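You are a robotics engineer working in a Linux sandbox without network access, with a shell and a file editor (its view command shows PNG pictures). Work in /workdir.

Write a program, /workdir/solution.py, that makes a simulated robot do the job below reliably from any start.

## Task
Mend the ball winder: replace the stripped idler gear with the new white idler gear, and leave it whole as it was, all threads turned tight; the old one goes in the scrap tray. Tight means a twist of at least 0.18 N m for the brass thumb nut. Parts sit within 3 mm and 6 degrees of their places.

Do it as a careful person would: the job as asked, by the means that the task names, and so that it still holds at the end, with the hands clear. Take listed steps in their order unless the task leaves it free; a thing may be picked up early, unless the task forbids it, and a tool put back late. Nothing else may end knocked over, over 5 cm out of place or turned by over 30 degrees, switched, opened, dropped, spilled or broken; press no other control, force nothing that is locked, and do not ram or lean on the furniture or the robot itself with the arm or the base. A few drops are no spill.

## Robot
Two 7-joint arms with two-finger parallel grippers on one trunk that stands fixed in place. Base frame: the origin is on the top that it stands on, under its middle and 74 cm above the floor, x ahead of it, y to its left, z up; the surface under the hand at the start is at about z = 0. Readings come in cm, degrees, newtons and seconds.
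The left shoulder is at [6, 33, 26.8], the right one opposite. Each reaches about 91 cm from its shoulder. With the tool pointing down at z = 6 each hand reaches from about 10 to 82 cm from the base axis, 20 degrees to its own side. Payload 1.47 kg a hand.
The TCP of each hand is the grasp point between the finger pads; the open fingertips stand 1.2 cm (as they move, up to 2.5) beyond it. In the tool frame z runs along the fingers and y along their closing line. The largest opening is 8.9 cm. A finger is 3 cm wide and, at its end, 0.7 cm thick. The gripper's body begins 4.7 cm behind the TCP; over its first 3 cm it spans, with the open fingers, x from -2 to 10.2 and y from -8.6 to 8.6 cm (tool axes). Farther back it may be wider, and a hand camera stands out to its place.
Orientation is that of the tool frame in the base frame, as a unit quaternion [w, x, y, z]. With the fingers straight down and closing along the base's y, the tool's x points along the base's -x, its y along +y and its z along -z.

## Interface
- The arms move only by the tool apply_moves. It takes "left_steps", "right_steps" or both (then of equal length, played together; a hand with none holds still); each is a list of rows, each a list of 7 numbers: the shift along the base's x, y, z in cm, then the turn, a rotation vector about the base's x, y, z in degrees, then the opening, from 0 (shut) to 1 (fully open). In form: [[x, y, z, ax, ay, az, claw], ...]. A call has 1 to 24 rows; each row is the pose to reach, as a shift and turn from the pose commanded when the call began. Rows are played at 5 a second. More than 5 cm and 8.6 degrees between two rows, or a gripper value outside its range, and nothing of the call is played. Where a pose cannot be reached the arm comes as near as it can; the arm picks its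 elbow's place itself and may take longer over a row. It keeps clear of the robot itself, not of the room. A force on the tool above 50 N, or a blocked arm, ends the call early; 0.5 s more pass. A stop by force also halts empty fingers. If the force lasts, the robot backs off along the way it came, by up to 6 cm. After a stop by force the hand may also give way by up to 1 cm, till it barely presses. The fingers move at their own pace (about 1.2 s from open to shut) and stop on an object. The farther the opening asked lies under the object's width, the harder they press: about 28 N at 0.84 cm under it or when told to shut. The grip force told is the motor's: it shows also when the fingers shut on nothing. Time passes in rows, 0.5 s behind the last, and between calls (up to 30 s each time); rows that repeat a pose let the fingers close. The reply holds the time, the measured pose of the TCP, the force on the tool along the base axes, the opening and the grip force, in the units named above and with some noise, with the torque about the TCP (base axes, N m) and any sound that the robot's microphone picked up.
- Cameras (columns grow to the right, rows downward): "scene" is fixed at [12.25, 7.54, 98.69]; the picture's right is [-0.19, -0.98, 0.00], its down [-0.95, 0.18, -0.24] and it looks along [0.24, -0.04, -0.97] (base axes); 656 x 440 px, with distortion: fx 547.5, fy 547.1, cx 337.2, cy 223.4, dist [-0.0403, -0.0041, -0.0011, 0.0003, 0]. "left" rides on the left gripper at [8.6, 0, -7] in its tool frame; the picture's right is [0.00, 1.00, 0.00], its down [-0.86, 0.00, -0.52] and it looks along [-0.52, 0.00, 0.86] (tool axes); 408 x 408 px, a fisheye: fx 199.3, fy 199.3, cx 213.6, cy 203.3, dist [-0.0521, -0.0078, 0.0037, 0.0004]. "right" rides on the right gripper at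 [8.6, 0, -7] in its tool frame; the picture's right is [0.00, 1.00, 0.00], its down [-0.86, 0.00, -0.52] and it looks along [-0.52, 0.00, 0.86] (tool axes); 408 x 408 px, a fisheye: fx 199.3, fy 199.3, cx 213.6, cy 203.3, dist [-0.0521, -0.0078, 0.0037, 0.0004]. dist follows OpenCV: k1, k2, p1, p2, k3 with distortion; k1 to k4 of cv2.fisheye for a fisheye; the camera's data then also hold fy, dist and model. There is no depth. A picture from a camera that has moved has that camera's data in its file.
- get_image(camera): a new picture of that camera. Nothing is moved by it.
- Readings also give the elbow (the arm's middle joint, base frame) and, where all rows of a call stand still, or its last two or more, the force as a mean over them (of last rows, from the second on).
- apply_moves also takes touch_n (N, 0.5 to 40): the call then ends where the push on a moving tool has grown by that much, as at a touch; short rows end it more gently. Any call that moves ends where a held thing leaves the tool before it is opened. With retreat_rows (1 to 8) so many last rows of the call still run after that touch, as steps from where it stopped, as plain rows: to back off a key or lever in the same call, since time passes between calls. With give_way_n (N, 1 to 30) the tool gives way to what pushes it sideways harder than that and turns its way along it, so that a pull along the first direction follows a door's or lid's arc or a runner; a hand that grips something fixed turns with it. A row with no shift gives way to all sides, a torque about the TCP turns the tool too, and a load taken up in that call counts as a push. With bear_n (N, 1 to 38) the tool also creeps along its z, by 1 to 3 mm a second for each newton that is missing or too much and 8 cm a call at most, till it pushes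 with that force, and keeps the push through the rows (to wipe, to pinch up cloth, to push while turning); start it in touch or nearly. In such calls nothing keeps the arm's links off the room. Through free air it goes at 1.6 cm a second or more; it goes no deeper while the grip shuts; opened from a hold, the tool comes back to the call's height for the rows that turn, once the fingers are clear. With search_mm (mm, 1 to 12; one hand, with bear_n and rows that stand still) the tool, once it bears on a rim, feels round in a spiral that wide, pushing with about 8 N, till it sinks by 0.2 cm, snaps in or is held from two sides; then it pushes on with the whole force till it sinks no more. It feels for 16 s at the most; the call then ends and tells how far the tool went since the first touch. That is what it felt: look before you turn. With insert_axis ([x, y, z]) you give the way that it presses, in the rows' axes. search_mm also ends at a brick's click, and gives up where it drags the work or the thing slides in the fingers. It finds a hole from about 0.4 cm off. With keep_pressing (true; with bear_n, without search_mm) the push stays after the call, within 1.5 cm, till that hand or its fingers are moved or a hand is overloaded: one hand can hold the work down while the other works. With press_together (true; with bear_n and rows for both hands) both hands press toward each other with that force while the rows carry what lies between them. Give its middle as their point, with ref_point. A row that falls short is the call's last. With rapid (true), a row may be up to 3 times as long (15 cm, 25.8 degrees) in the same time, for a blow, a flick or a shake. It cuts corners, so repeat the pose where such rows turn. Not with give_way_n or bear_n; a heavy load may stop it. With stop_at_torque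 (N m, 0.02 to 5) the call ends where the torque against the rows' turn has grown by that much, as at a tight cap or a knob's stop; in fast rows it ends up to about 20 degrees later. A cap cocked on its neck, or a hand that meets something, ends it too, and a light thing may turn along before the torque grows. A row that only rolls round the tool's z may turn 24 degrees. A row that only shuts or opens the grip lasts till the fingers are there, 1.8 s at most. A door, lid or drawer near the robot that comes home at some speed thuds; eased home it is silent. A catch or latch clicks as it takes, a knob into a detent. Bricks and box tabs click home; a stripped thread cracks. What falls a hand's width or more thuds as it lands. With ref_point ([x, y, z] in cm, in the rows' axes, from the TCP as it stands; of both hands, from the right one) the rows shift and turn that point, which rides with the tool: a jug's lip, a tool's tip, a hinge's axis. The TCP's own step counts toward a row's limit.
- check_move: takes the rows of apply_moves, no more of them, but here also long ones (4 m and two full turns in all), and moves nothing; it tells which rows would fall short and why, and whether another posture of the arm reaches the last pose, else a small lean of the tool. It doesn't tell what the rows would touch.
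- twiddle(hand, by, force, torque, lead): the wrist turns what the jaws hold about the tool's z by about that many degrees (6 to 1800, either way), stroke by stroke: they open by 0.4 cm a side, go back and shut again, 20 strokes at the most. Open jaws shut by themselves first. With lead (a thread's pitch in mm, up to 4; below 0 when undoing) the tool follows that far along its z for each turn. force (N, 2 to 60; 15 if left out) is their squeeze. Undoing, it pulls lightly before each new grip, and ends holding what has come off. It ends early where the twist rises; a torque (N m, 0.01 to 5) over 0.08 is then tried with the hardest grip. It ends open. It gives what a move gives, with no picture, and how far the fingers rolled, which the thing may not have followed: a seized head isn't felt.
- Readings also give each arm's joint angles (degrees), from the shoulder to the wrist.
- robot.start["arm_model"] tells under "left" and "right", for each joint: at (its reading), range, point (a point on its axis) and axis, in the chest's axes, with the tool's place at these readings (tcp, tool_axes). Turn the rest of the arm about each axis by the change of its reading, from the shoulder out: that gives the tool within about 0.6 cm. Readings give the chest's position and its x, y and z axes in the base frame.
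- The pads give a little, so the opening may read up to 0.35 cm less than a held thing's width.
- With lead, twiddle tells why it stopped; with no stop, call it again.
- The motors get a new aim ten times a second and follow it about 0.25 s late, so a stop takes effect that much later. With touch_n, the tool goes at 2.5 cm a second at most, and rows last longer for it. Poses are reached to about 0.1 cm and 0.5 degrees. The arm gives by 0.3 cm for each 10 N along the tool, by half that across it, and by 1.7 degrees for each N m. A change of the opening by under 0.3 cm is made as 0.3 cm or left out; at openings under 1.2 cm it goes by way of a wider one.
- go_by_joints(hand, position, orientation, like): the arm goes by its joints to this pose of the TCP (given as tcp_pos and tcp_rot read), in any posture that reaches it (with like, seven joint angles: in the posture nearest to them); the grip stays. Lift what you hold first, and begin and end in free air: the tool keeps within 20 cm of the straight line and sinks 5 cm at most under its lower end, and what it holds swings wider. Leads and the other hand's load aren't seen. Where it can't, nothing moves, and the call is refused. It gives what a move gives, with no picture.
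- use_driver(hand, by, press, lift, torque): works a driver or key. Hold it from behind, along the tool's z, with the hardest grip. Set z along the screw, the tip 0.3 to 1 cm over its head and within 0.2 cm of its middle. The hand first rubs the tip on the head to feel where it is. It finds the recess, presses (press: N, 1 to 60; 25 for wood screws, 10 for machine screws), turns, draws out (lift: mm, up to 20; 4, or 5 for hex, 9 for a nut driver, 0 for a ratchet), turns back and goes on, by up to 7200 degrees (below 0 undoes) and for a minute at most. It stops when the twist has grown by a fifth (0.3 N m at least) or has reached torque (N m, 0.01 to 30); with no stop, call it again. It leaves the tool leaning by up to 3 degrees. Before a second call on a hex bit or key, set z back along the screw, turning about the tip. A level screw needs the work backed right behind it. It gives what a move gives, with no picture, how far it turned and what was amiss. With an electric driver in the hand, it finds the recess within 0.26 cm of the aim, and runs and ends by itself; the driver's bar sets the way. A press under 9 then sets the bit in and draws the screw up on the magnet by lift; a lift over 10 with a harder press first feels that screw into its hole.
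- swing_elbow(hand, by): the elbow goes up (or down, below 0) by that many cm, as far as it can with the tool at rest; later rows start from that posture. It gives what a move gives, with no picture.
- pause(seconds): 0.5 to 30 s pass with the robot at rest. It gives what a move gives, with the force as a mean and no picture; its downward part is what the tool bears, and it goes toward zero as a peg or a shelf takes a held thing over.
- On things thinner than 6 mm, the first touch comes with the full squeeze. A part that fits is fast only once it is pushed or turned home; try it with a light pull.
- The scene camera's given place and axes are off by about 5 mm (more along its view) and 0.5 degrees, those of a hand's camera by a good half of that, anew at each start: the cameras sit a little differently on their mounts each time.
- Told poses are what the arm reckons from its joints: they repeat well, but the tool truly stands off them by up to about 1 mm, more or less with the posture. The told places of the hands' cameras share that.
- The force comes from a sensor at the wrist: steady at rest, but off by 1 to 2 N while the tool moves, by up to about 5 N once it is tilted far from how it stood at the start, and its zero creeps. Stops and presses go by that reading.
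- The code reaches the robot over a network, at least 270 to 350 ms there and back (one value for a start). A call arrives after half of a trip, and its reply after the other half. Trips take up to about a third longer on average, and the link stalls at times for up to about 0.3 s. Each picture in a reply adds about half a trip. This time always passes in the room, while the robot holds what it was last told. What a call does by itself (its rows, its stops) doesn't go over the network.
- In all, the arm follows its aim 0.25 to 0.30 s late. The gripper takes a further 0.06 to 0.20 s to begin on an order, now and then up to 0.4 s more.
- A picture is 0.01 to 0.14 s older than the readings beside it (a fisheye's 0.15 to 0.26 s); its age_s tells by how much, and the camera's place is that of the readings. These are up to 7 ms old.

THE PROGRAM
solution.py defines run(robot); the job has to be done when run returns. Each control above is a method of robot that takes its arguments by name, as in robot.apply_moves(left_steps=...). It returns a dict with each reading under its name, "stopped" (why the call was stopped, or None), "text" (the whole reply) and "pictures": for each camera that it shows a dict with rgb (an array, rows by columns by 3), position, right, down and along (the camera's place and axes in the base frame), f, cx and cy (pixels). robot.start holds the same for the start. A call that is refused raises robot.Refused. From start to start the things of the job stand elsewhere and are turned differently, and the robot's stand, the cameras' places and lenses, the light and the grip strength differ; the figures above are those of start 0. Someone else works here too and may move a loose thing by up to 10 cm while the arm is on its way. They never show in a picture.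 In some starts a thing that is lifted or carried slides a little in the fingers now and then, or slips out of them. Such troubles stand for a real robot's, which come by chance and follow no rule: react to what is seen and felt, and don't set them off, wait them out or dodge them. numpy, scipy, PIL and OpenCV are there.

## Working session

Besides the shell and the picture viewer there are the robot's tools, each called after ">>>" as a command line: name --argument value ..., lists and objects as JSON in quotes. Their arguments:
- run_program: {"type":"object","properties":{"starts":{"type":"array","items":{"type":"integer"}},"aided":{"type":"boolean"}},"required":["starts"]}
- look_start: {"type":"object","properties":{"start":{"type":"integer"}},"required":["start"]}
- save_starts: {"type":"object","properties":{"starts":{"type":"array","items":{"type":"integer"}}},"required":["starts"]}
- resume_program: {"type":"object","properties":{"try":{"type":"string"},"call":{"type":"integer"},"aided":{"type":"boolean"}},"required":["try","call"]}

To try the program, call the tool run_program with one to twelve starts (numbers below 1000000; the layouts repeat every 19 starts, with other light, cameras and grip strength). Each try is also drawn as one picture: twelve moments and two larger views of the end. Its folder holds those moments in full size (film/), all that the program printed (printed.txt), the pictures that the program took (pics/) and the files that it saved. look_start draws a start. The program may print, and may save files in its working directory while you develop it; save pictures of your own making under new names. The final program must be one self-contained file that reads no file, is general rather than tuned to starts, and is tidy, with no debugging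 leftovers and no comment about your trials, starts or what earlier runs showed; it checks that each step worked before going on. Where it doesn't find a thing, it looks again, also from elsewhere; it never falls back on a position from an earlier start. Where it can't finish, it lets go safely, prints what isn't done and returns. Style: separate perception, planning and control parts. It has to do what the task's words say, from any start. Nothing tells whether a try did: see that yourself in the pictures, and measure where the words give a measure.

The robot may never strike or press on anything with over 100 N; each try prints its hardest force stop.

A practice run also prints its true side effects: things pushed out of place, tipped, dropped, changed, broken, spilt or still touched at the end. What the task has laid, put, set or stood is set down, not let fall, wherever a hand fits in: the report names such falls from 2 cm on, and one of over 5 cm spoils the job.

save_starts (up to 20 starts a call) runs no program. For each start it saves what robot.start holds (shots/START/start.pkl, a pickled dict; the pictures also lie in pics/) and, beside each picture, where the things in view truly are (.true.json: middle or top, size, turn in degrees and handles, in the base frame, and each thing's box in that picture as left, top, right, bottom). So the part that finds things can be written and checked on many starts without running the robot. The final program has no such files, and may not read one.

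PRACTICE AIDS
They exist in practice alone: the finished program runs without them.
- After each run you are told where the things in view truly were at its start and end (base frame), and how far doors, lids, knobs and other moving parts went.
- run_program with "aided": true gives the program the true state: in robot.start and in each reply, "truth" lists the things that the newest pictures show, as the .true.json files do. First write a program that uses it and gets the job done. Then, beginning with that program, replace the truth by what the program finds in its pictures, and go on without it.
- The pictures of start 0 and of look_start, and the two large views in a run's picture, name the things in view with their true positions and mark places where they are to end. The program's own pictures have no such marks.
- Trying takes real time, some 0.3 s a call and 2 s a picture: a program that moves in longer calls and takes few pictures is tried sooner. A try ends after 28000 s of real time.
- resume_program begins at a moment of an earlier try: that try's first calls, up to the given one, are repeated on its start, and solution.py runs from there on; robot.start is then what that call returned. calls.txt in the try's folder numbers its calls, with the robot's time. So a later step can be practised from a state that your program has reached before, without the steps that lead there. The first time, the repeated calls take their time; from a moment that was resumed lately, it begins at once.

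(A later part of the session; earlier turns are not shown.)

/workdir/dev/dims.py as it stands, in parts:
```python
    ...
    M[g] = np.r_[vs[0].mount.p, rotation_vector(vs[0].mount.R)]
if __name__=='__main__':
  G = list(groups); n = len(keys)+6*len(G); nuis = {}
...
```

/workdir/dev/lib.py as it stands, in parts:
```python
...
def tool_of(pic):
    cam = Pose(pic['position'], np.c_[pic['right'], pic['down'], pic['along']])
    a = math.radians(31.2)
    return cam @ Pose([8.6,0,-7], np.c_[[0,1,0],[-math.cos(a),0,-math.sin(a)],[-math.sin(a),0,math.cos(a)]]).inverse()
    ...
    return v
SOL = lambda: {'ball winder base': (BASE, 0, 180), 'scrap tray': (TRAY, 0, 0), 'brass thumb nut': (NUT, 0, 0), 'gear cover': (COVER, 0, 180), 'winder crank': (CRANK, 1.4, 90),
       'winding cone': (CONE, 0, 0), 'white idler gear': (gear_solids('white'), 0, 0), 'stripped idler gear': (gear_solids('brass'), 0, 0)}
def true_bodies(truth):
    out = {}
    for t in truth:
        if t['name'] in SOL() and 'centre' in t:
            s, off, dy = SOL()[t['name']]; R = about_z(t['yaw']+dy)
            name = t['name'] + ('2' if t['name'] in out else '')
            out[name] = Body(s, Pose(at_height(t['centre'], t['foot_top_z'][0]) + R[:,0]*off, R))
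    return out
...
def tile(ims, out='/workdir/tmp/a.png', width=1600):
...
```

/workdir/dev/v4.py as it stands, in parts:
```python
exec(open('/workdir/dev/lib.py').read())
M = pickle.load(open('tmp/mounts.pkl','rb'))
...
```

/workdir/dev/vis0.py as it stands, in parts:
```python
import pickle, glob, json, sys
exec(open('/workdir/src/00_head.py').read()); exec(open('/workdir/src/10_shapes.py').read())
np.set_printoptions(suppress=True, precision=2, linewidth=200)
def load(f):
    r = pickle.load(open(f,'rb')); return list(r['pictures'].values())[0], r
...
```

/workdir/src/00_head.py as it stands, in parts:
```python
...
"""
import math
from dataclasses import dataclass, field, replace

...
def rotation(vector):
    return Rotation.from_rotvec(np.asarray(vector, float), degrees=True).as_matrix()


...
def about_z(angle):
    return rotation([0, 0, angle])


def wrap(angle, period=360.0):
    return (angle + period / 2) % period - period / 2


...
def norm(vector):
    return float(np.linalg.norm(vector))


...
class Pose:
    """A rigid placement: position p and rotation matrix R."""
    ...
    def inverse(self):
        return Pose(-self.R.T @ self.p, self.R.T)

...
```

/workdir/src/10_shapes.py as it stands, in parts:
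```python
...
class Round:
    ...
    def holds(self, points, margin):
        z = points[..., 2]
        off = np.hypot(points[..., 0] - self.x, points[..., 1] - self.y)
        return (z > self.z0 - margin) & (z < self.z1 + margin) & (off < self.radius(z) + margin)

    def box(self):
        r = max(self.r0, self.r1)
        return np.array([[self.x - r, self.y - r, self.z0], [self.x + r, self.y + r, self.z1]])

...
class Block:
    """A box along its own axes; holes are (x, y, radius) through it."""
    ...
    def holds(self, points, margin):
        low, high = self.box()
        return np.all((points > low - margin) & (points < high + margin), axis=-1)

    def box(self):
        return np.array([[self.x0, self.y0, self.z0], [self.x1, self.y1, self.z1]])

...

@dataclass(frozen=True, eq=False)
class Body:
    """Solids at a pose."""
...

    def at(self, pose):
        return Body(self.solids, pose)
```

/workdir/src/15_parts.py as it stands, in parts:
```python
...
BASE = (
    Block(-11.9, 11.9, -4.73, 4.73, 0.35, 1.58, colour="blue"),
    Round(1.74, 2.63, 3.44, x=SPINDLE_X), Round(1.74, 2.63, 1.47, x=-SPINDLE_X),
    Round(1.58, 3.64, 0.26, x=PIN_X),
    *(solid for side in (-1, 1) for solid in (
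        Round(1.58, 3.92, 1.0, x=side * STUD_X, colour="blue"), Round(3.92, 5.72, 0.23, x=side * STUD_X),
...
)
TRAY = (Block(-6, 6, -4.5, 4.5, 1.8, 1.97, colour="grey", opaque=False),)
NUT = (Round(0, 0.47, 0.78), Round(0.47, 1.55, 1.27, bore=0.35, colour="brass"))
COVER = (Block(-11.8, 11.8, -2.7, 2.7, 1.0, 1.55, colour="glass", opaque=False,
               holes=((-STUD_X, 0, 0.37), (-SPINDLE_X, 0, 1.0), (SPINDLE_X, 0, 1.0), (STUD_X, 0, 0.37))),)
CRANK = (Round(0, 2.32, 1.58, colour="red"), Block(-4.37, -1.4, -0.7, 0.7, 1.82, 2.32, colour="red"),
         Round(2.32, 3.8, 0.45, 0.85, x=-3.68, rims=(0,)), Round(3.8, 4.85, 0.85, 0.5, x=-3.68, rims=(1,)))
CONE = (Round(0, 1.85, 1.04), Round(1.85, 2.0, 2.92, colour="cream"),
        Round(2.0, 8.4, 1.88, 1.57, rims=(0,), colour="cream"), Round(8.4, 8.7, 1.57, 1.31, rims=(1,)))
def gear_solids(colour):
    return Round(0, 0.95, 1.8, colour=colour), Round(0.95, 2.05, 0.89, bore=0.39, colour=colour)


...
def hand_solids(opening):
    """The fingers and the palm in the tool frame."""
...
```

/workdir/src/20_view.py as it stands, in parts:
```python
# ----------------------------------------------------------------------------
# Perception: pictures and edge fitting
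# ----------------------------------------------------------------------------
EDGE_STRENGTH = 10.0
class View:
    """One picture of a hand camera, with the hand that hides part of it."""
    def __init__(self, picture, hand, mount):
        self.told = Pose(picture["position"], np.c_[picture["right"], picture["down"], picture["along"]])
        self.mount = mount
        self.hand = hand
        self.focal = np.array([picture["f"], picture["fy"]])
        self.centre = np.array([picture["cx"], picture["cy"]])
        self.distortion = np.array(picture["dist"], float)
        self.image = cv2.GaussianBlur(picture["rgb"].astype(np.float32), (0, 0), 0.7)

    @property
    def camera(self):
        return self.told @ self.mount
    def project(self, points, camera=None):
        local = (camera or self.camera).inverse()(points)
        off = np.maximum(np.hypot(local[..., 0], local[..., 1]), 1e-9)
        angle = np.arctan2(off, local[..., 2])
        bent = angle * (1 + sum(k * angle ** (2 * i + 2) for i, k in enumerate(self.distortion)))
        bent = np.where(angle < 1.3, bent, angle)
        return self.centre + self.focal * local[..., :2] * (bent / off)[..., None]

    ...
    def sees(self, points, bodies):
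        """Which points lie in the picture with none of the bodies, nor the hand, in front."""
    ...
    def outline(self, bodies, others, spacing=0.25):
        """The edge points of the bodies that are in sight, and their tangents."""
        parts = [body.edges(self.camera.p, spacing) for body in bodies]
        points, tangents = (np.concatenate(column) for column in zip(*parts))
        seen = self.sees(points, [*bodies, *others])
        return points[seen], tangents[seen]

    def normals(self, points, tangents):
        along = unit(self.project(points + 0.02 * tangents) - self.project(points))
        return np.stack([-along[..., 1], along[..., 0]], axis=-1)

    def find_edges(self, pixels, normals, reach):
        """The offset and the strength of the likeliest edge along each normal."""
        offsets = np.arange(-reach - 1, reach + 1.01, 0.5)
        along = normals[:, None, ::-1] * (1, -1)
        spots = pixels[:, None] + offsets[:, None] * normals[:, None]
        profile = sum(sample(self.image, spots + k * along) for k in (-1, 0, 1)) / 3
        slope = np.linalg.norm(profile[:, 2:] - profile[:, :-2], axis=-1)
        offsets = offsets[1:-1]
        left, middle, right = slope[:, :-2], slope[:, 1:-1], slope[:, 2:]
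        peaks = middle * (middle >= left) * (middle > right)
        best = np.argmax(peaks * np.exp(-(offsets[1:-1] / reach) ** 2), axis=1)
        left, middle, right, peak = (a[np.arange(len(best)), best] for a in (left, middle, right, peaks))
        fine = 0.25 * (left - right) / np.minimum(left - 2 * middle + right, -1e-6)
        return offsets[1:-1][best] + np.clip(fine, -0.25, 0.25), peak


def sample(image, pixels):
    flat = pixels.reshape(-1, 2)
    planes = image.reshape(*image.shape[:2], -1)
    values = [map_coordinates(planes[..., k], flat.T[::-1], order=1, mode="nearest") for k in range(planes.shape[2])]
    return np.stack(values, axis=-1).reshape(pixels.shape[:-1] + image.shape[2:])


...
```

View /workdir/tmp/b.png

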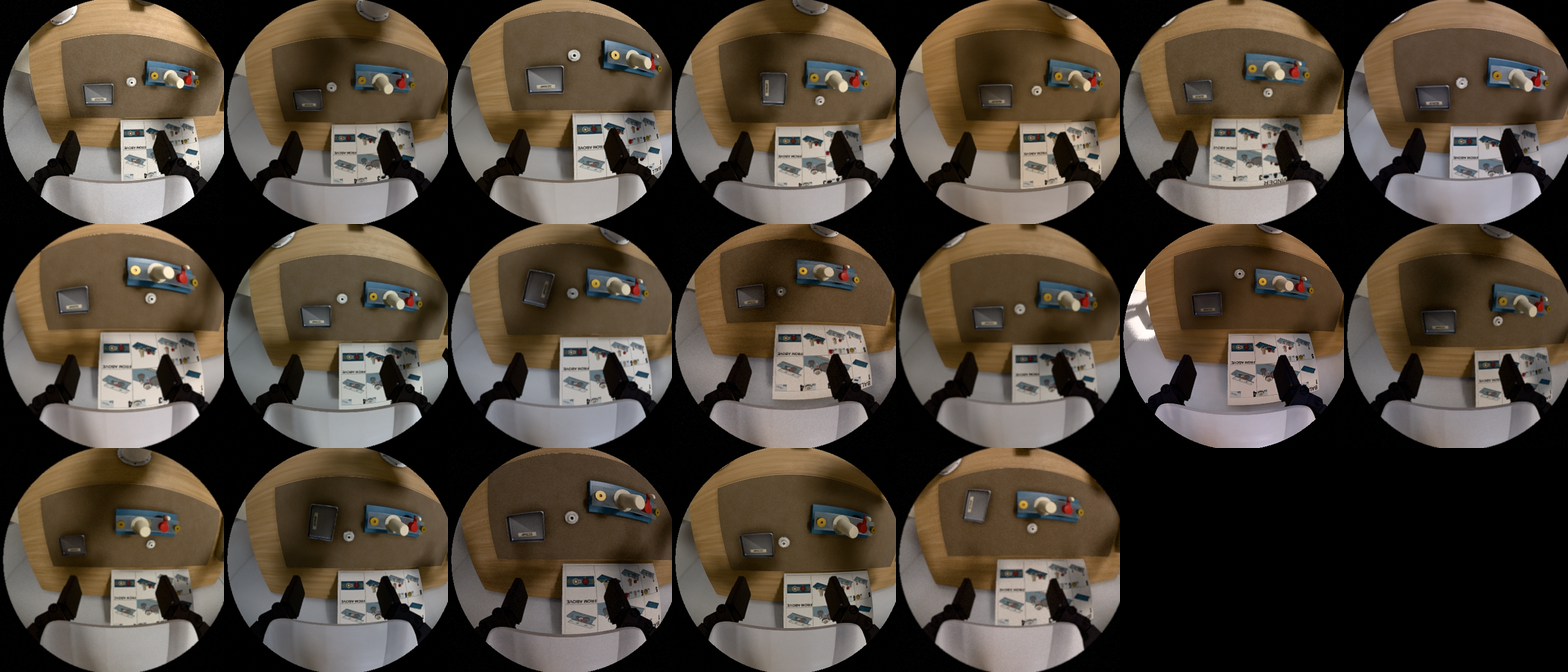

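```bash
cd /workdir; tail -n 60 dev/e4.py dev/e8.py dev/e9.py; cat runs/011_start0/printed.txt | cut -c1-230 | head -60
```

```text
==> dev/e4.py <==
def yaw_of(A): return Rot.from_matrix(A.R@DOWN.T).as_euler('ZYX', degrees=True)[0]
def roll(A, by):
    return A.rel(w=[0,0,by], turn=23.9)
def unscrew(A, xy, z0):
    j7 = A.get('joint angles')[6]
    roll(A, j7-132); A.show('wound'); print(A.get('joint angles'))
    y0 = yaw_of(A)
    for k in range(12):
        A.move([*xy, z0+0.073*k], down(y0), trim=0)
        rows = [[0,0,0,0,0,0,0]]
        rows += [[0,0,0.073*i/11,0,0,23.9*i,0] for i in range(1,12)]
        rows += [[0,0,0.073+0.2,0,0,23.9*11,0]]*4
        A.rows(rows); A.show('stroke'); print(A.get('joint angles'))
        if A.get('force')[2] > -2.5 and k > 3:
            A.claw = 0; return
        A.claw = 3.7/8.87
        rows = [[0,0,-.2,0,0,0,0], [0,0,-.2,0,0,0,A.claw]] + [[0,0,-.2,0,0,-23.9*i,A.claw] for i in range(1,12)]
        A.rows(rows); A.show('back')
def run(robot):
    L = Arm(robot, 'left'); A = Arm(robot, 'right')
    c = np.array([35.5, 12, 0])
    L.move([25,55,35])
    A.move(c+[0,-4.2,24], down(-90))
    A.move(c+[0,-4.2,13], down(-90), claw=6, trim=1)
    A.grip(0); A.rel([0,0,3], step=.3); A.rel([0,0,2])
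    A.move(c+[-6,-28,18]); A.move(c+[-6,-28,8.8], down(-90))
    A.rel([0,0,-2], step=0.2, touch_n=3); A.show('touch')
    A.grip(6); A.rel([0,0,10])
    A.move(c+[0,4.2,18], down(-180))
    A.move(c+[0,4.2,8.6], down(-180), trim=1)
    A.grip(0); A.rel([0,0,3], step=.3); A.rel([0,0,2])
    A.move(c+[14,-12,14]); A.move(c+[14,-12,4.4], down(-180))
    A.rel([0,0,-2], step=0.2, touch_n=3); A.show('touch')
    A.grip(6); A.rel([0,0,12])
    for k, (y, py) in enumerate([(10.2, 4), (-10.2, -3)]):
        A.move(c+[0,y,16], down(-90), claw=3.7)
        A.move(c+[0,y,8.1], down(-90), trim=1); A.show('at nut')
        unscrew(A, (c+[0,y,0])[:2], 8.1)
        A.rel([0,0,2], step=.5); A.show('lifted'); tshow(A.pic(f'n{k}1'), 'nut', 'base')
        A.rel([0,0,1]); roll(A, -90-yaw_of(A))
        A.move(c+[-11,py,12], down(-90)); A.move(c+[-11,py,4.2], down(-90))
        A.rel([0,0,-2], step=0.2, touch_n=3); A.show('touch')
        A.grip(4.2); A.rel([0,0,4]); tshow(A.pic(f'n{k}2'), 'nut', 'base'); A.rel([0,0,6])
    A.move(c+[0,0,14], down(-90), claw=7); A.pic('v0')
    A.move(c+[0,0,6.1], down(-90), trim=1); A.show('at cover'); A.pic('v1')
    A.grip(0); A.show('grip'); A.pic('v2')
    A.rel([0,0,1], step=.2); A.show('lift'); A.rel([0,0,4], step=.5); A.show('lift'); tshow(A.pic('v3'), 'cover', 'base', 'gear')
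    A.move(c+[12,4,11.1], down(-90)); A.move(c+[12,4,4], down(-90)); A.pic('v4')
    A.rel([0,0,-2], step=0.2, touch_n=3); A.show('touch')
    A.grip(7); A.rel([0,0,8]); tshow(A.pic('v5'), 'cover')
    A.move(c+[0,-1,12], down(-90), claw=5); A.pic('g0')
    A.move(c+[0,-1,12], down(-180)); A.pic('g1')
    A.move(c+[0,-1,12], down(-90))

==> dev/e8.py <==
def run(robot):
    A = Arm(robot, 'right'); A.claw = 0
    c = np.array([35.47, 11.93, 0])
    A.grip(7); A.rel([0,0,6])
    for k, (src, y) in enumerate([((24.6,16.0), 10.2), ((24.6,8.9), -10.2)]):
        A.move([*src,12], down(-90), claw=4); A.move([*src,3.6], down(-90)); A.grip(0); A.show('nut'); A.rel([0,0,8])
        A.move(c+[0.1*k,y,11.6], down(-90)); roll(A, A.get('joint angles')[6]+125); y0 = yaw_of(A)
        A.move(c+[0.1*k,y,10.2], down(y0))
        A.rel([0,0,-2], step=0.14, touch_n=3); A.show('touch')
        still(A, 10, bear_n=4, give_way_n=1); A.show('bear'); tshow(A.pic('n'), 'nut')
        xy = A.p[:2]; z0 = A.p[2]
        for s in range(8):
            if s:
                A.move([*xy, z0-0.073*s], down(y0))
            rows = [[0,0,0,0,0,0,0]] + [[0,0,-0.073*i/11,0,0,-23.9*i,0] for i in range(1,12)]
            A.rows(rows, stop_at_torque=0.1); A.show('stroke'); 
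            if s in (0,7): tshow(A.pic('n'), 'nut')
            A.grip(3.7); roll(A, 23.9*11)
        if k == 0:
            A.move([*xy, z0-0.073*8], down(y0)); A.grip(0)
            for i in range(24):
                A.rel(w=[0,0,-10], turn=5, hold=2); A.show('slow')
                if abs(A.get('wrist_torque')[2]) > 0.22: break
            A.grip(3.7)
        else:
            A.move([*xy, z0-0.073*8], down(y0))
            A.do('twiddle', hand='right', by=360, force=20, torque=0.25, lead=1.0); A.show('tw'); print(A.last['text'][-300:])
        tshow(A.pic('n'), 'nut', 'base')
        A.rel([0,0,4]); roll(A, A.get('joint angles')[6]); A.move(None, down(-90))

==> dev/e9.py <==
def run(robot):
    A = Arm(robot, 'right')
    c = np.array([35.47, 11.93, 0])
    A.move([49.54,-0.03,14], down(-135), claw=5); A.move([49.54,-0.03,14], down(-180)); A.pic('k4'); A.move([49.54,-0.03,3.8], down(-180)); A.pic('k5'); A.grip(0); A.show('crank'); A.rel([0,0,9])
    A.move(c+[0,4.2,12.8], down(-180)); tshow(A.pic('k6'), 'crank')
    for dx, dyaw in [(0,20),(0.15,4),(0,0)]:
        A.move(c+[dx,4.2,11.2], down(-180+dyaw))
        A.rel([0,0,-3], step=0.14, touch_n=3); A.show(f'touch {dx} {dyaw}')
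        still(A, 12, bear_n=6, give_way_n=1); A.show('bear6')
        still(A, 12, bear_n=20); A.show('bear20'); tshow(A.pic('k7'), 'crank', 'base', 'drive')
        if dyaw:
            A.rel([0,0,0.5], step=0.1); A.show('p'); A.rel([0,0,3], step=0.2); A.show('pull')
    A.rel([0,0,.5]); A.show(); A.grip(5); A.rel([0,0,10]); tshow(A.pic('k8'), 'crank')
    A.move([29.45,-16.02,18], down(-90), claw=6); A.pic('c4'); A.move([29.45,-16.02,8.14], down(-90)); A.pic('c5'); A.grip(0); A.show('cone'); A.rel([0,0,10])
    A.move(c+[0.1,-4.2,18], down(-90)); tshow(A.pic('c6'), 'cone')
    A.move(c+[0.1,-4.2,15.8], down(-90))
    A.rel([0,0,-3], step=0.14, touch_n=3); A.show('touch')
    still(A, 12, bear_n=6, give_way_n=1); A.show('bear6')
    still(A, 8, bear_n=12); A.show('bear12')
    still(A, 8, bear_n=20); A.show('bear20'); tshow(A.pic('c7'), 'cone', 'base')
    A.rel([0,0,.5]); A.show(); A.grip(6); A.rel([0,0,7]); tshow(A.pic('c8'), 'cone', 'crank')
    A.move(c+[0,10.2,20], down(-90), claw=3.7); A.move(c+[0,10.2,8.1], down(-90)); A.grip(0)
    for i in range(10):
        A.rel(w=[0,0,5], turn=2.5, hold=2); A.show('undo')
    A.grip(3.7); A.rel([0,0,10]); tshow(A.pic('n'), 'nut')
[crank] t=841.7 p=[49.53 -0.02  3.8 ] ypr=[179.8  -0.2  -0.1] F=[-0.1 -0.7  0. ] T=[ 0.12  0.   -0.02] op=3.19 gf=28.0 
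   T winder crank [34.0, 16.1, 12.3] yaw -90.0 tilt 0 [9.8, 14.7]
[touch 0 20] t=852.6 p=[35.52 16.12  8.74] ypr=[-160.1    0.2    0. ] F=[ 0.1 -0.6  0.1] T=[ 0.11  0.   -0.01] op=3.19 gf=28.0 stopped in row 20 (right hand): the force on the tool change
[bear6] t=855.9 p=[35.5  16.15  8.72] ypr=[-160.1    0.4   -0.2] F=[ 0.2 -0.7  5.5] T=[ 0.1   0.   -0.01] op=3.19 gf=27.7 
[bear20] t=859.2 p=[35.52 16.16  8.61] ypr=[-160.1    0.3    0.1] F=[-5.2 -9.1 19.6] T=[-0.13  0.08 -0.01] op=3.19 gf=28.0 heard: snap
   T drive gear [35.5, 16.1, 4.2] yaw -90.0 tilt 0 [2.6, 5.7]
   T winder crank [34.2, 15.6, 8.1] yaw -70.0 tilt 0 [5.7, 10.5]
   T ball winder base [35.5, 11.9, 4.0] yaw -90.0 tilt 0 [0.9, 7.0]
[p] t=861.6 p=[35.52 16.16  8.61] ypr=[-160.1    0.4   -0.1] F=[-2.4 -4.  10.3] T=[-0.03  0.01 -0.01] op=3.19 gf=28.1 
[pull] t=865.5 p=[35.49 16.   11.04] ypr=[-160.1    0.2    0. ] F=[-0.5 -0.8 -0.2] T=[ 0.13 -0.07 -0.01] op=3.19 gf=27.7 heard: pop
[touch 0.15 4] t=870.1 p=[35.55 16.18  9.79] ypr=[-175.8    0.1    0. ] F=[-0.6 -1.   0.1] T=[ 0.11 -0.05 -0.02] op=3.19 gf=27.8 stopped in row 12 (right hand): the force on the tool change
[bear6] t=873.4 p=[35.45 16.04  8.74] ypr=[-176.    -0.4    0.2] F=[-0.7 -0.1  4.1] T=[ 0.14 -0.05 -0.01] op=3.19 gf=27.6 
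[bear20] t=876.7 p=[35.46 16.08  8.62] ypr=[-175.9   -0.4    0.2] F=[-5.7 -8.3 20.2] T=[-0.03  0.05 -0.02] op=3.19 gf=27.5 heard: snap
   T drive gear [35.4, 16.0, 4.2] yaw -90.0 tilt 0 [2.6, 5.7]
   T winder crank [34.0, 15.9, 8.1] yaw -86.0 tilt 0 [5.7, 10.5]
   T ball winder base [35.4, 11.8, 4.0] yaw -90.0 tilt 0 [0.9, 7.0]
[p] t=879.1 p=[35.46 16.08  8.62] ypr=[-175.9   -0.4    0.2] F=[-3.  -3.2 11.2] T=[ 0.05 -0.04 -0.02] op=3.19 gf=27.3 
[pull] t=883.1 p=[35.38 15.9  10.91] ypr=[-176.    -0.4    0.2] F=[ 0.  -0.4 -0.5] T=[ 0.06 -0.01 -0.02] op=3.19 gf=27.7 heard: pop
[touch 0 0] t=887.8 p=[35.53 16.09  9.74] ypr=[-180.    -0.3   -0.2] F=[-0.7 -0.9 -0.1] T=[ 0.11 -0.05 -0.01] op=3.19 gf=27.7 stopped in row 13 (right hand): the force on the tool change
[bear6] t=891.1 p=[35.42 16.04  8.74] ypr=[180.   -0.3   0.2] F=[-0.1 -1.4  5.1] T=[ 0.06 -0.07 -0.01] op=3.19 gf=27.5 
[bear20] t=894.4 p=[35.4  16.03  8.61] ypr=[180.   -0.2   0.2] F=[-5.3 -9.7 19.9] T=[-0.06  0.08 -0.04] op=3.19 gf=27.9 heard: snap
   T drive gear [35.4, 16.0, 4.2] yaw -89.0 tilt 0 [2.6, 5.7]
   T winder crank [34.0, 16.0, 8.1] yaw -90.0 tilt 0 [5.7, 10.5]
   T ball winder base [35.4, 11.8, 4.0] yaw -90.0 tilt 0 [0.9, 7.0]
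[] t=896.0 p=[35.4  16.03  8.62] ypr=[180.   -0.3   0.2] F=[-2.6 -4.8 10.8] T=[ 0.03  0.   -0.04] op=3.19 gf=27.5 
   T winder crank [34.0, 16.0, 8.1] yaw -90.0 tilt 0 [5.7, 10.5]
[cone] t=908.6 p=[ 29.47 -15.99   8.12] ypr=[-90.2   0.1  -0.1] F=[ 0.3 -0.9 -0.4] T=[ 0.13  0.04 -0.01] op=3.47 gf=27.7 
   T cone pinion [35.5, 7.6, 4.2] yaw -89.0 tilt 0 [2.6, 5.7]
   T winding cone [35.6, 7.8, 15.2] yaw -90.0 tilt 0 [10.8, 19.5]
[touch] t=917.8 p=[35.54  7.68 14.03] ypr=[-89.6   0.1  -0.1] F=[-0.6 -0.6 -0.1] T=[ 0.08 -0.02 -0.01] op=3.47 gf=27.9 stopped in row 15 (right hand): the force on the tool change
[bear6] t=921.1 p=[35.52  7.67 13.06] ypr=[-89.6  -0.3  -0.6] F=[-0.6 -1.6  6.2] T=[ 0.11 -0.03 -0.02] op=3.47 gf=28.1 
[bear12] t=923.6 p=[35.53  7.71 13.03] ypr=[-89.5  -0.4  -0.7] F=[-2.9 -3.8 11.9] T=[-0.01  0.05  0.  ] op=3.47 gf=28.2 
[bear20] t=926.1 p=[35.51  7.74 12.94] ypr=[-89.5  -0.2  -0.8] F=[-4.7 -6.8 19.7] T=[-0.04  0.26  0.03] op=3.47 gf=28.2 heard: snap
   T cone pinion [35.5, 7.6, 4.2] yaw -89.0 tilt 0 [2.6, 5.7]
   T winding cone [35.5, 7.7, 10.1] yaw -90.0 tilt 1 [5.6, 14.5]
   T ball winder base [35.4, 11.8, 4.0] yaw -89.0 tilt 0 [0.9, 7.0]
[] t=927.7 p=[35.48  7.7  12.94] ypr=[-89.4   0.   -0.6] F=[-2.3 -3.3 10.1] T=[0.15 0.04 0.06] op=3.47 gf=28.5 
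   T cone pinion [35.5, 7.6, 4.2] yaw -89.0 tilt 0 [2.6, 5.7]
   T winder crank [34.0, 16.0, 8.1] yaw -90.0 tilt 0 [5.7, 10.5]
   T winding cone [35.5, 7.6, 10.1] yaw -90.0 tilt 0 [5.7, 14.4]
[undo] t=939.6 p=[35.28 22.18  8.12] ypr=[-85.2   0.3   0.2] F=[-2.6  0.  -0.2] T=[ 0.24 -0.09 -0.26] op=2.39 gf=27.5 
[undo] t=941.3 p=[35.27 22.18  8.11] ypr=[-79.9   0.3   0. ] F=[-3.9 -0.9 -0.4] T=[ 0.31 -0.11 -0.17] op=2.39 gf=27.9 
[undo] t=943.0 p=[35.26 22.18  8.11] ypr=[-75.    0.4  -0. ] F=[-4.1 -1.6  0.5] T=[-0.08  0.06 -0.14] op=2.39 gf=28.2 
[undo] t=944.8 p=[35.25 22.18  8.11] ypr=[-69.6   0.3   0.1] F=[-3.8 -0.4 -0.4] T=[ 0.16  0.19 -0.11] op=2.39 gf=27.6 
[undo] t=946.4 p=[35.24 22.17  8.11] ypr=[-64.7   0.4   0. ] F=[-4.7 -1.6  0.8] T=[ 0.13 -0.06 -0.07] op=2.39 gf=28.0 
[undo] t=948.1 p=[35.22 22.14  8.09] ypr=[-59.7   0.5  -0. ] F=[-4.2 -1.6  0.5] T=[ 0.17 -0.02 -0.04] op=2.39 gf=28.6 
[undo] t=949.8 p=[35.21 22.14  8.09] ypr=[-54.8   0.4   0. ] F=[-5.1 -3.8  1.7] T=[ 0.2   0.16 -0.05] op=2.39 gf=28.1 
[undo] t=951.5 p=[35.21 22.13  8.09] ypr=[-49.5   0.5  -0.1] F=[-4.8 -2.7  1.2] T=[-0.06 -0.03 -0.03] op=2.39 gf=28.3 
[undo] t=953.2 p=[35.2  22.12  8.09] ypr=[-44.7   0.5  -0.1] F=[-5.1 -4.4  1.8] T=[ 0.2  -0.01 -0.02] op=2.39 gf=27.4 
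[undo] t=954.9 p=[35.2  22.11  8.09] ypr=[-39.8   0.5  -0. ] F=[-4.9 -2.5  1. ] T=[-0.08 -0.01 -0.02] op=2.39 gf=28.0 
   T brass thumb nut [35.4, 22.0, 6.2] yaw 117.0 tilt 0 [5.4, 7.0]
   T brass thumb nut [35.5, 1.6, 6.2] yaw 90.0 tilt 0 [5.4, 7.0]
```

```bash
cd /workdir; python3 - <<'E'
s=open('src/10_shapes.py').read()
s=s.replace('''    def at(self, pose):
        return Body(self.solids, pose)
''','''    def cloud(self):
        return self.pose(np.concatenate([fill(solid) for solid in self.solids]))

    def at(self, pose):
        return Body(self.solids, pose)
''')
s=s.replace('''@dataclass(frozen=True, eq=False)
class Body:''','''@functools.lru_cache(maxsize=256)
def fill(solid, spacing=0.4):
    """Points all through a solid."""
    axes = [np.linspace(low, high, 2 + int((high - low) / spacing)) for low, high in solid.box().T]
    points = np.stack(np.meshgrid(*axes), axis=-1).reshape(-1, 3)
    return points[solid.holds(points, 0.12)]


@dataclass(frozen=True, eq=False)
class Body:''')
open('src/10_shapes.py','w').write(s)
s=open('src/00_head.py').read().replace('import math\n','import functools\nimport itertools\nimport math\n'); open('src/00_head.py','w').write(s)
s=open('src/20_view.py').read()
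s=s.replace('''(0, 0), 0.7)
''','''(0, 0), 0.7)
        down, across = np.gradient(self.image, axis=(0, 1))
        self.structure = np.stack([across * across, 2 * across * down, down * down], axis=-1).sum(axis=2)
''')
s=s.replace('''    def find_edges(''','''    def edge_response(self, pixels, normals):
        """From 0 to 1: how clearly the picture changes across each normal."""
        x, y = normals.T
        energy = np.sum(sample(self.structure, pixels) * np.c_[x * x, x * y, y * y], axis=-1)
        strength = np.sqrt(np.maximum(energy, 0))
        return strength / (strength + EDGE_STRENGTH)

    def find_edges(''')
open('src/20_view.py','w').write(s)
s=open('src/15_parts.py').read()
s=s.replace('TRAY = (','BOARD = (Block(-45, 45, -18, 18, -0.2, 0, colour="board", opaque=False),)\nTRAY = (')
open('src/15_parts.py','w').write(s)
E
cat > src/30_find.py <<'E'
def align(bodies, views, others, steps, axes=None):
    """Tries the steps (shift and turn, in the given axes) and returns the pose whose edges suit best."""
    axes = np.eye(3) if axes is None else axes
    start = bodies[0].pose
    steps = np.array(list(itertools.product(*steps)), float)
    shifts = steps[:, :3] @ axes.T
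    turns = rotation(steps[:, 3:] @ axes.T)
    score = np.zeros(len(steps))
    for view in views:
        points, tangents = view.outline(bodies, others)
        every = 1 + len(points) // 250
        points, tangents = points[::every], tangents[::every]
        moved = start.p + shifts[:, None] + (points - start.p) @ turns.transpose(0, 2, 1)
        score += view.edge_response(view.project(moved), view.normals(points, tangents)).sum(axis=1)
    best = np.argmax(score - 1e-3 * np.abs(steps).sum(axis=1))
    return Pose(start.p + shifts[best], turns[best] @ start.R)


def span(limit, step):
    count = round(limit / step)
    return np.arange(-count, count + 1) * step


def moved_together(bodies, pose):
    motion = pose @ bodies[0].pose.inverse()
    return [body.at(motion @ body.pose) for body in bodies]


def edge_match(bodies, views, others):
    """The share of the edges in sight that the pictures show, and how many are in sight."""
    hits = []
    for view in views:
        points, tangents = view.outline(bodies, others)
        offsets, strengths = view.find_edges(view.project(points), view.normals(points, tangents), 2.5)
        hits.extend(ramp(np.abs(offsets), 1.5, 0.8) * ramp(strengths, 3, 7))
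    return (float(np.mean(hits)) if hits else 0.0), len(hits)


# ----------------------------------------------------------------------------
# Perception: finding things by their colour
# ----------------------------------------------------------------------------

def ramp(value, zero, one):
    return np.clip((value - zero) / (one - zero), 0, 1)


class Palette:
    """Tells colours apart by how they differ from the brown board in the same light."""

    def __init__(self, board=(105.0, 85.0, 60.0)):
        self.board = np.array(board, float)

    def likeness(self, rgb, colour):
        ratio = np.log(rgb + 8) - np.log(self.board + 8)
        red, yellow, light = ratio[..., 0] - ratio[..., 1], ratio[..., 1] - ratio[..., 2], ratio.mean(axis=-1)
        if colour == "blue":
            return ramp(red, -0.18, -0.3) * ramp(yellow, -0.15, -0.3)
        if colour == "red":
            return ramp(red, 0.2, 0.4) * ramp(yellow, 0.6, 0.35)
        if colour == "brass":
            return ramp(yellow + 0.6 * light, 0.2, 0.45) * ramp(yellow, 0.15, 0.35) * ramp(red, 0.4, 0.25)
        if colour == "board":
            return ramp(red, -0.12, -0.06) * ramp(red, 0.3, 0.15) * ramp(yellow + 0.6 * light, 0.3, 0.15)
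        pale = ramp(red, -0.03, -0.09) * ramp(red, -0.4, -0.28)
        if colour in ("white", "cream"):
            return pale * ramp(light, -0.7, 0.0)
        return pale

    def match(self, bodies, views, others):
        """How well the coloured solids of the bodies show in their colours."""
        shares = []
        for body in bodies:
            hiding = [*others, *(other for other in bodies if other is not body)]
            for colour in {solid.colour for solid in body.solids} - {""}:
                points = coloured(body, colour).cloud()
                points = points[::1 + len(points) // 200]
                rgb = np.concatenate([sample(view.image, view.project(points[view.sees(points, hiding)]))
                                      for view in views])
                if len(rgb):
                    shares.append(self.likeness(rgb, colour).mean())
        return float(np.mean(shares)) if shares else 0.0

    def top_view(self, colour, points, views, others):
        """The likeness at each point, as a mean over the views, and where it is known."""
        total, count = np.zeros(len(points)), np.zeros(len(points))
        for view in views:
            seen = view.sees(points, others)
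            total[seen] += self.likeness(sample(view.image, view.project(points[seen])), colour)
            count += seen
        return total / np.maximum(count, 1), count > 0

    def proposals(self, body, yaws, views, others, radius, cell=1 / 3, count=4):
        """Poses near the body's where a patch of its colour and outline stands out."""
        colour = next(solid.colour for solid in body.solids if solid.colour)
        cloud = coloured(body, colour).cloud() - body.pose.p
        half = round((np.hypot(*cloud[:, :2].T).max() + 1.5) / cell)
        ticks = span(round(radius / cell) + half, 1) * cell
        x, y = np.meshgrid(ticks, ticks, indexing="ij")
        level = np.percentile(cloud[:, 2], 25 if np.ptp(cloud[:, 2]) > 5 else 60)
        points = body.pose.p + np.c_[x.ravel(), y.ravel(), np.full(x.size, level)]
        likeness, known = self.top_view(colour, points, views, others)
        picture = np.where(known, likeness, 0.15).reshape(x.shape).astype(np.float32)
        responses = np.stack([cv2.filter2D(picture, -1, footprint(cloud @ about_z(yaw).T, half, cell))
                              for yaw in yaws])
        responses[:, np.hypot(x, y) > radius] = -1
        found = []
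        while len(found) < count and responses.max() > 0.12:
            turn, i, j = np.unravel_index(np.argmax(responses), responses.shape)
            found.append(Pose(body.pose.p + (ticks[i], ticks[j], 0), about_z(yaws[turn]) @ body.pose.R))
            alike = np.abs(wrap(np.array(yaws) - yaws[turn])) < 50
            responses[alike[:, None, None] & (np.hypot(x - ticks[i], y - ticks[j]) < 0.5 * half * cell)] = -1
        return found


def coloured(body, colour):
    return Body(tuple(solid for solid in body.solids if solid.colour == colour), body.pose)


def footprint(cloud, half, cell):
    """A filter that weighs the inside of an outline against a band round it."""
    inside = np.zeros((2 * half + 1, 2 * half + 1), np.uint8)
    inside[tuple(np.round(cloud[:, :2] / cell).astype(int).T + half)] = 1
    inside = cv2.morphologyEx(inside, cv2.MORPH_CLOSE, np.ones((3, 3), np.uint8))
    band = cv2.dilate(inside, np.ones((3, 3), np.uint8), iterations=3) - inside
    return (inside / inside.sum() - 0.7 * band / band.sum()).astype(np.float32)


E
cat > dev/v5.py <<'E'
exec(open('/workdir/dev/lib.py').read())
def start_views(i):
    s=pickle.load(open(f'shots/{i}/start.pkl','rb')); vs=[]
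    for side in ('left','right'):
        pic=s['pictures'][side]; v=View(pic,Body(hand_solids(8.87),tool_of(pic)),Pose()); v.rgb=pic['rgb']; vs.append(v)
    tr=json.load(open(glob.glob(f'shots/{i}/pics/*right.true.json')[0])); tr=tr if isinstance(tr,list) else [x for x in tr.values() if isinstance(x,list)][0]
    return vs,tr
def assembly(pose):
    return [Body(BASE,pose)]+[Body(s,pose@Pose(p)) for s,p in [(NUT,(10.2,0,4.5)),(NUT,(-10.2,0,4.5)),(COVER,(0,0,2.9)),(CRANK[:1],(4.2,0,4.8)),(CONE,(-4.2,0,4.8))]]
if __name__=='__main__':
  for i in range(19):
    vs,tr=start_views(i); tb=true_bodies(tr); pal=Palette(); t=time.time()
    c=tb['ball winder base'].pose; out=[]
    for p in pal.proposals(Body(BASE,Pose([35,0,.9])),np.arange(0,360,6),vs,[],60,cell=0.6):
        out.append((pal.match([b for b in assembly(p) if b.solids is not COVER],vs,[]),p))
    sc,p=max(out,key=lambda x:x[0])
    print(i,'winder',np.round(sorted([o[0] for o in out])[::-1],2),(p.p-c.p)[:2],round(wrap(p.yaw-c.yaw),1),end=' ')
    W=assembly(p)
    ring=p(np.array([(x,y,0) for x in span(16,1) for y in (-11,-9,9,11)]))
    pal=Palette(np.median(np.concatenate([sample(v.image,v.project(ring[v.sees(ring,W)])) for v in vs]),0))
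    b=pal.proposals(Body(BOARD,p),span(9,3),vs,W,25,cell=1,count=1)
    print('board',b[0].p[:2]-c.p[:2],round(b[0].yaw),end=' ')
    for n,sol,yaws in [('white idler gear',gear_solids('white'),[0]),('scrap tray',TRAY,np.arange(0,180,8))]:
        res=[]
        for v in vs[1:]:
          for q in pal.proposals(Body(sol,Pose(p.p)),yaws,[v],W,45,cell=0.4):
            B=Body(sol,q); q=align([B],[v],W,[span(.8,.15),span(.8,.15),[0],[0],[0],span(6,3) if len(yaws)>1 else [0]]); B=B.at(q)
            res.append((round(edge_match([B],[v],W)[0],2),round(pal.match([B],[v],W),2),round(norm(q.p-tb[n].pose.p),1)))
        print(n[:5],res,end=' ')
    print(round(time.time()-t,1))
E
python3 dev/v5.py
```

```text
0 winder [0.73 0.37 0.29 0.28] [ 0.1 -0.6] 0.0 board [ 4.1 -0.6] 90 white [(0.8, 0.98, 0.5), (0.47, 0.84, 19.7), (0.42, 0.95, 29.6), (0.34, 0.89, 29.1)] scrap [(0.75, 0.97, 0.3), (0.4, 0.78, 0.9), (0.36, 0.77, 0.5), (0.78, 0.84, 21.8)] 1.5
1 winder [0.78 0.39 0.32 0.32] [ 0.1 -0.2] 0.0 board [ 3.1 -1.2] 90 white [(0.77, 0.96, 0.6), (0.36, 0.93, 19.1), (0.38, 0.83, 34.7), (0.46, 0.97, 36.9)] scrap [(0.92, 0.87, 0.5), (0.31, 0.75, 1.0), (0.25, 0.71, 0.9), (0.54, 0.92, 46.5)] 1.6
2 winder [0.65 0.34 0.31 0.3 ] [0.1 0. ] 0.0 board [3.1 0. ] 90 white [(0.98, 0.98, 0.3), (0.35, 0.95, 42.8), (0.35, 0.82, 21.7), (0.3, 1.0, 45.8)] scrap [(0.65, 0.89, 0.4), (0.32, 0.78, 0.9), (0.29, 0.75, 0.9), (0.6, 0.7, 21.9)] 1.5
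3 winder [0.75 0.36 0.3  0.29] [-0.5  0.2] 0.0 board [ 4.5 24.2] 90 white [(0.72, 0.98, 0.2), (0.73, 0.82, 24.7), (0.38, 0.99, 21.6), (0.23, 0.89, 21.4)] scrap [(0.85, 0.94, 0.4), (0.84, 0.87, 0.4), (0.34, 0.78, 0.6), (0.3, 0.75, 0.3)] 1.5
4 winder [0.68 0.35 0.29 0.29] [-0.5  0.4] 0.0 board [3.5 0.4] 90 white [(0.69, 0.95, 0.3), (0.43, 0.82, 15.7), (0.63, 0.71, 21.9), (0.53, 0.85, 24.7)] scrap [(0.84, 0.77, 0.6), (0.49, 0.95, 40.6), (0.25, 0.69, 1.0), (0.66, 0.77, 21.9)] 1.4
5 winder [0.69 0.39 0.28 0.26] [0.1 0. ] 0.0 board [3.1 0. ] 90 white [(0.73, 1.0, 0.2), (0.3, 0.97, 24.3), (0.29, 0.9, 25.5), (0.23, 0.97, 21.6)] scrap [(0.84, 0.97, 0.5), (0.38, 0.79, 1.3), (0.4, 0.75, 1.4), (0.75, 0.92, 35.3)] 1.6
6 winder [0.72 0.39 0.31 0.31] [0.1 0. ] 0.0 board [3.1 1. ] 90 white [(0.78, 0.97, 0.3), (0.7, 0.81, 25.9), (0.16, 0.98, 30.5), (0.39, 0.96, 19.1)] scrap [(0.82, 0.94, 0.7), (0.3, 0.77, 1.3), (0.3, 0.73, 1.7), (0.68, 0.96, 56.8)] 1.6
7 winder [0.67 0.33 0.29 0.29] [0.1 0.6] 0.0 board [ 3.1 -0.4] 90 white [(0.72, 0.99, 0.3), (0.23, 0.96, 28.1), (0.29, 0.89, 24.9), (0.38, 0.96, 21.3)] scrap [(0.86, 0.97, 0.1), (0.31, 0.79, 0.9), (0.25, 0.77, 1.0), (0.52, 0.9, 36.7)] 1.5
8 winder [0.8  0.39 0.31 0.31] [0.1 0. ] 0.0 board [ 3.1 -1. ] 90 white [(0.65, 0.97, 0.4), (0.24, 0.76, 20.4), (0.52, 0.84, 12.0), (0.37, 0.81, 17.4)] scrap [(0.82, 0.97, 0.3), (0.25, 0.79, 1.0), (0.3, 0.76, 0.9), (0.79, 0.72, 21.7)] 1.5
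9 winder [0.79 0.44 0.29 0.16] [-0.3  0. ] 0.0 board [3.7 0. ] 90 white [(0.85, 0.97, 0.1), (0.34, 0.81, 19.5), (0.24, 0.86, 28.2), (0.33, 0.85, 21.8)] scrap [(0.91, 0.83, 0.1), (0.45, 0.79, 0.2), (0.24, 0.7, 0.6), (0.58, 0.74, 26.7)] 1.5
10 winder [0.65 0.44 0.26 0.16] [0.3 0. ] 0.0 board [3.3 0. ] 90 white [(0.42, 0.96, 15.7), (0.51, 0.96, 39.1), (0.51, 0.98, 39.6), (0.3, 0.89, 16.7)] scrap [(0.83, 0.8, 0.1), (0.28, 0.69, 0.2), (0.32, 0.69, 0.9), (0.57, 0.97, 63.0)] 1.5
11 winder [0.73 0.36 0.27 0.26] [-0.5  0. ] 0.0 board [ 2.5 -1. ] 90 white [(0.61, 1.0, 0.0), (0.15, 0.94, 16.8), (0.26, 1.0, 39.0), (0.33, 0.97, 29.0)] scrap [(0.8, 0.93, 0.5), (0.22, 0.77, 1.4), (0.22, 0.76, 1.6), (0.71, 0.83, 21.8)] 1.5
12 winder [0.7  0.38 0.29 0.27] [ 0.1 -0.2] 0.0 board [ 3.1 -0.2] 90 white [(0.83, 0.98, 0.5), (0.3, 0.92, 41.1), (0.19, 0.93, 27.0), (0.28, 0.99, 45.8)] scrap [(0.87, 0.94, 0.5), (0.33, 0.78, 1.1), (0.26, 0.77, 0.7), (0.63, 0.99, 49.5)] 1.4
13 winder [0.73 0.33 0.33 0.33] [-0.5  0.2] 0.0 board [ 3.5 -0.8] 90 white [(0.82, 0.97, 0.4), (0.26, 0.82, 16.2), (0.19, 0.99, 19.5), (0.23, 0.76, 26.2)] scrap [(0.83, 0.95, 0.4), (0.4, 0.84, 25.9), (0.23, 0.76, 0.8), (0.23, 0.77, 0.6)] 1.5
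14 winder [0.75 0.39 0.3  0.3 ] [-0.5 -0.2] 0.0 board [ 2.5 -0.2] 90 white [(0.72, 0.99, 0.4), (0.2, 0.84, 19.7), (0.44, 0.64, 34.3), (0.43, 0.97, 16.8)] scrap [(0.79, 0.74, 0.6), (0.53, 0.76, 26.8), (0.57, 0.96, 54.8), (0.2, 0.65, 1.7)] 1.7
15 winder [0.78 0.39 0.3  0.3 ] [ 0.1 -0.6] 0.0 board [ 3.1 21.4] 90 white [(0.77, 0.98, 0.2), (0.4, 0.99, 24.6), (0.34, 0.87, 16.5), (0.23, 0.94, 19.1)] scrap [(0.72, 0.93, 0.2), (0.54, 0.88, 0.0), (0.23, 0.76, 0.6), (0.24, 0.75, 0.8)] 1.5
16 winder [0.57 0.31 0.29 0.27] [-0.5  0. ] 0.0 board [ 3.5 12. ] 90 white [(0.99, 0.95, 0.3), (0.33, 0.98, 34.3), (0.39, 0.87, 16.3), (0.33, 0.97, 38.6)] scrap [(0.82, 0.97, 0.1), (0.31, 0.78, 0.8), (0.29, 0.76, 1.3), (0.69, 0.76, 23.4)] 1.3
17 winder [0.73 0.43 0.3  0.29] [-0.5  0. ] 0.0 board [ 2.5 -1. ] 90 white [(0.43, 0.98, 28.6), (0.3, 0.89, 24.9), (0.31, 0.95, 14.5), (0.65, 0.92, 39.8)] scrap [(0.8, 0.98, 0.6), (0.15, 0.9, 49.6), (0.42, 0.99, 58.8), (0.4, 0.97, 55.4)] 1.6
18 winder [0.69 0.37 0.28 0.22] [ 0.3 -0.4] 0.0 board [ 4.3 -0.4] 90 white [(0.76, 1.0, 0.8), (0.33, 0.93, 19.0), (0.23, 0.91, 20.0), (0.4, 0.93, 34.3)] scrap [(0.74, 0.95, 0.6), (0.55, 0.89, 1.2), (0.36, 0.76, 1.7), (0.52, 0.97, 63.1)] 1.5
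```

```bash
cd /workdir; cat > dev/v6.py <<'E'
exec(open('/workdir/dev/v5.py').read().split("if __name__")[0])
ims=[]
for i in (3,15,16,10,17,0):
    vs,tr=start_views(i); tb=true_bodies(tr); p=tb['ball winder base'].pose; W=assembly(p)
    ring=p(np.array([(x,y,0) for x in span(16,1) for y in (-11,-9,9,11)]))
    pal=Palette(np.median(np.concatenate([sample(v.image,v.project(ring[v.sees(ring,W)])) for v in vs]),0))
    x,y=np.meshgrid(span(36,.33),span(80,.33),indexing='ij'); P=p.p+np.c_[x.ravel(),y.ravel(),0*x.ravel()]
    l,k=pal.top_view('board',P,vs,W)
    rgb=sum(sample(v.image,v.project(P))*v.sees(P,W)[:,None] for v in vs)/np.maximum(sum(v.sees(P,W)*1 for v in vs),1)[:,None]
    ims+= [rgb.reshape(*x.shape,3).astype(np.uint8), np.repeat((np.where(k,l,.15)*255).reshape(*x.shape,1),3,2).astype(np.uint8)]
    T=p.p+np.array([(x,y,0) for x in (-17,-19) for y in span(40,2)]); c=np.concatenate([sample(v.image,v.project(T[v.sees(T,W)])) for v in vs]); r=np.log(c+8)-np.log(pal.board+8)
    print(i,np.percentile(np.c_[r[:,0]-r[:,1],r[:,1]-r[:,2],r.mean(1)],[10,50,90],axis=0).T.ravel())
tile(ims,width=1960)
E
python3 dev/v6.py
```

```text
3 [-0.    0.05  0.12 -0.01  0.2   0.64 -0.74 -0.08  0.48]
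15 [-0.    0.02  0.1  -0.04  0.07  0.52 -0.54  0.27  0.63]
16 [-0.03 -0.    0.03 -0.07 -0.    0.1   0.17  0.58  0.73]
10 [-0.01  0.03  0.12  0.    0.09  0.68 -0.72  0.06  0.38]
17 [-0.07 -0.05  0.03 -0.32 -0.27  0.26  0.02  0.97  1.08]
0 [ 0.    0.03  0.06 -0.01  0.05  0.16 -0.09  0.47  0.69]
```

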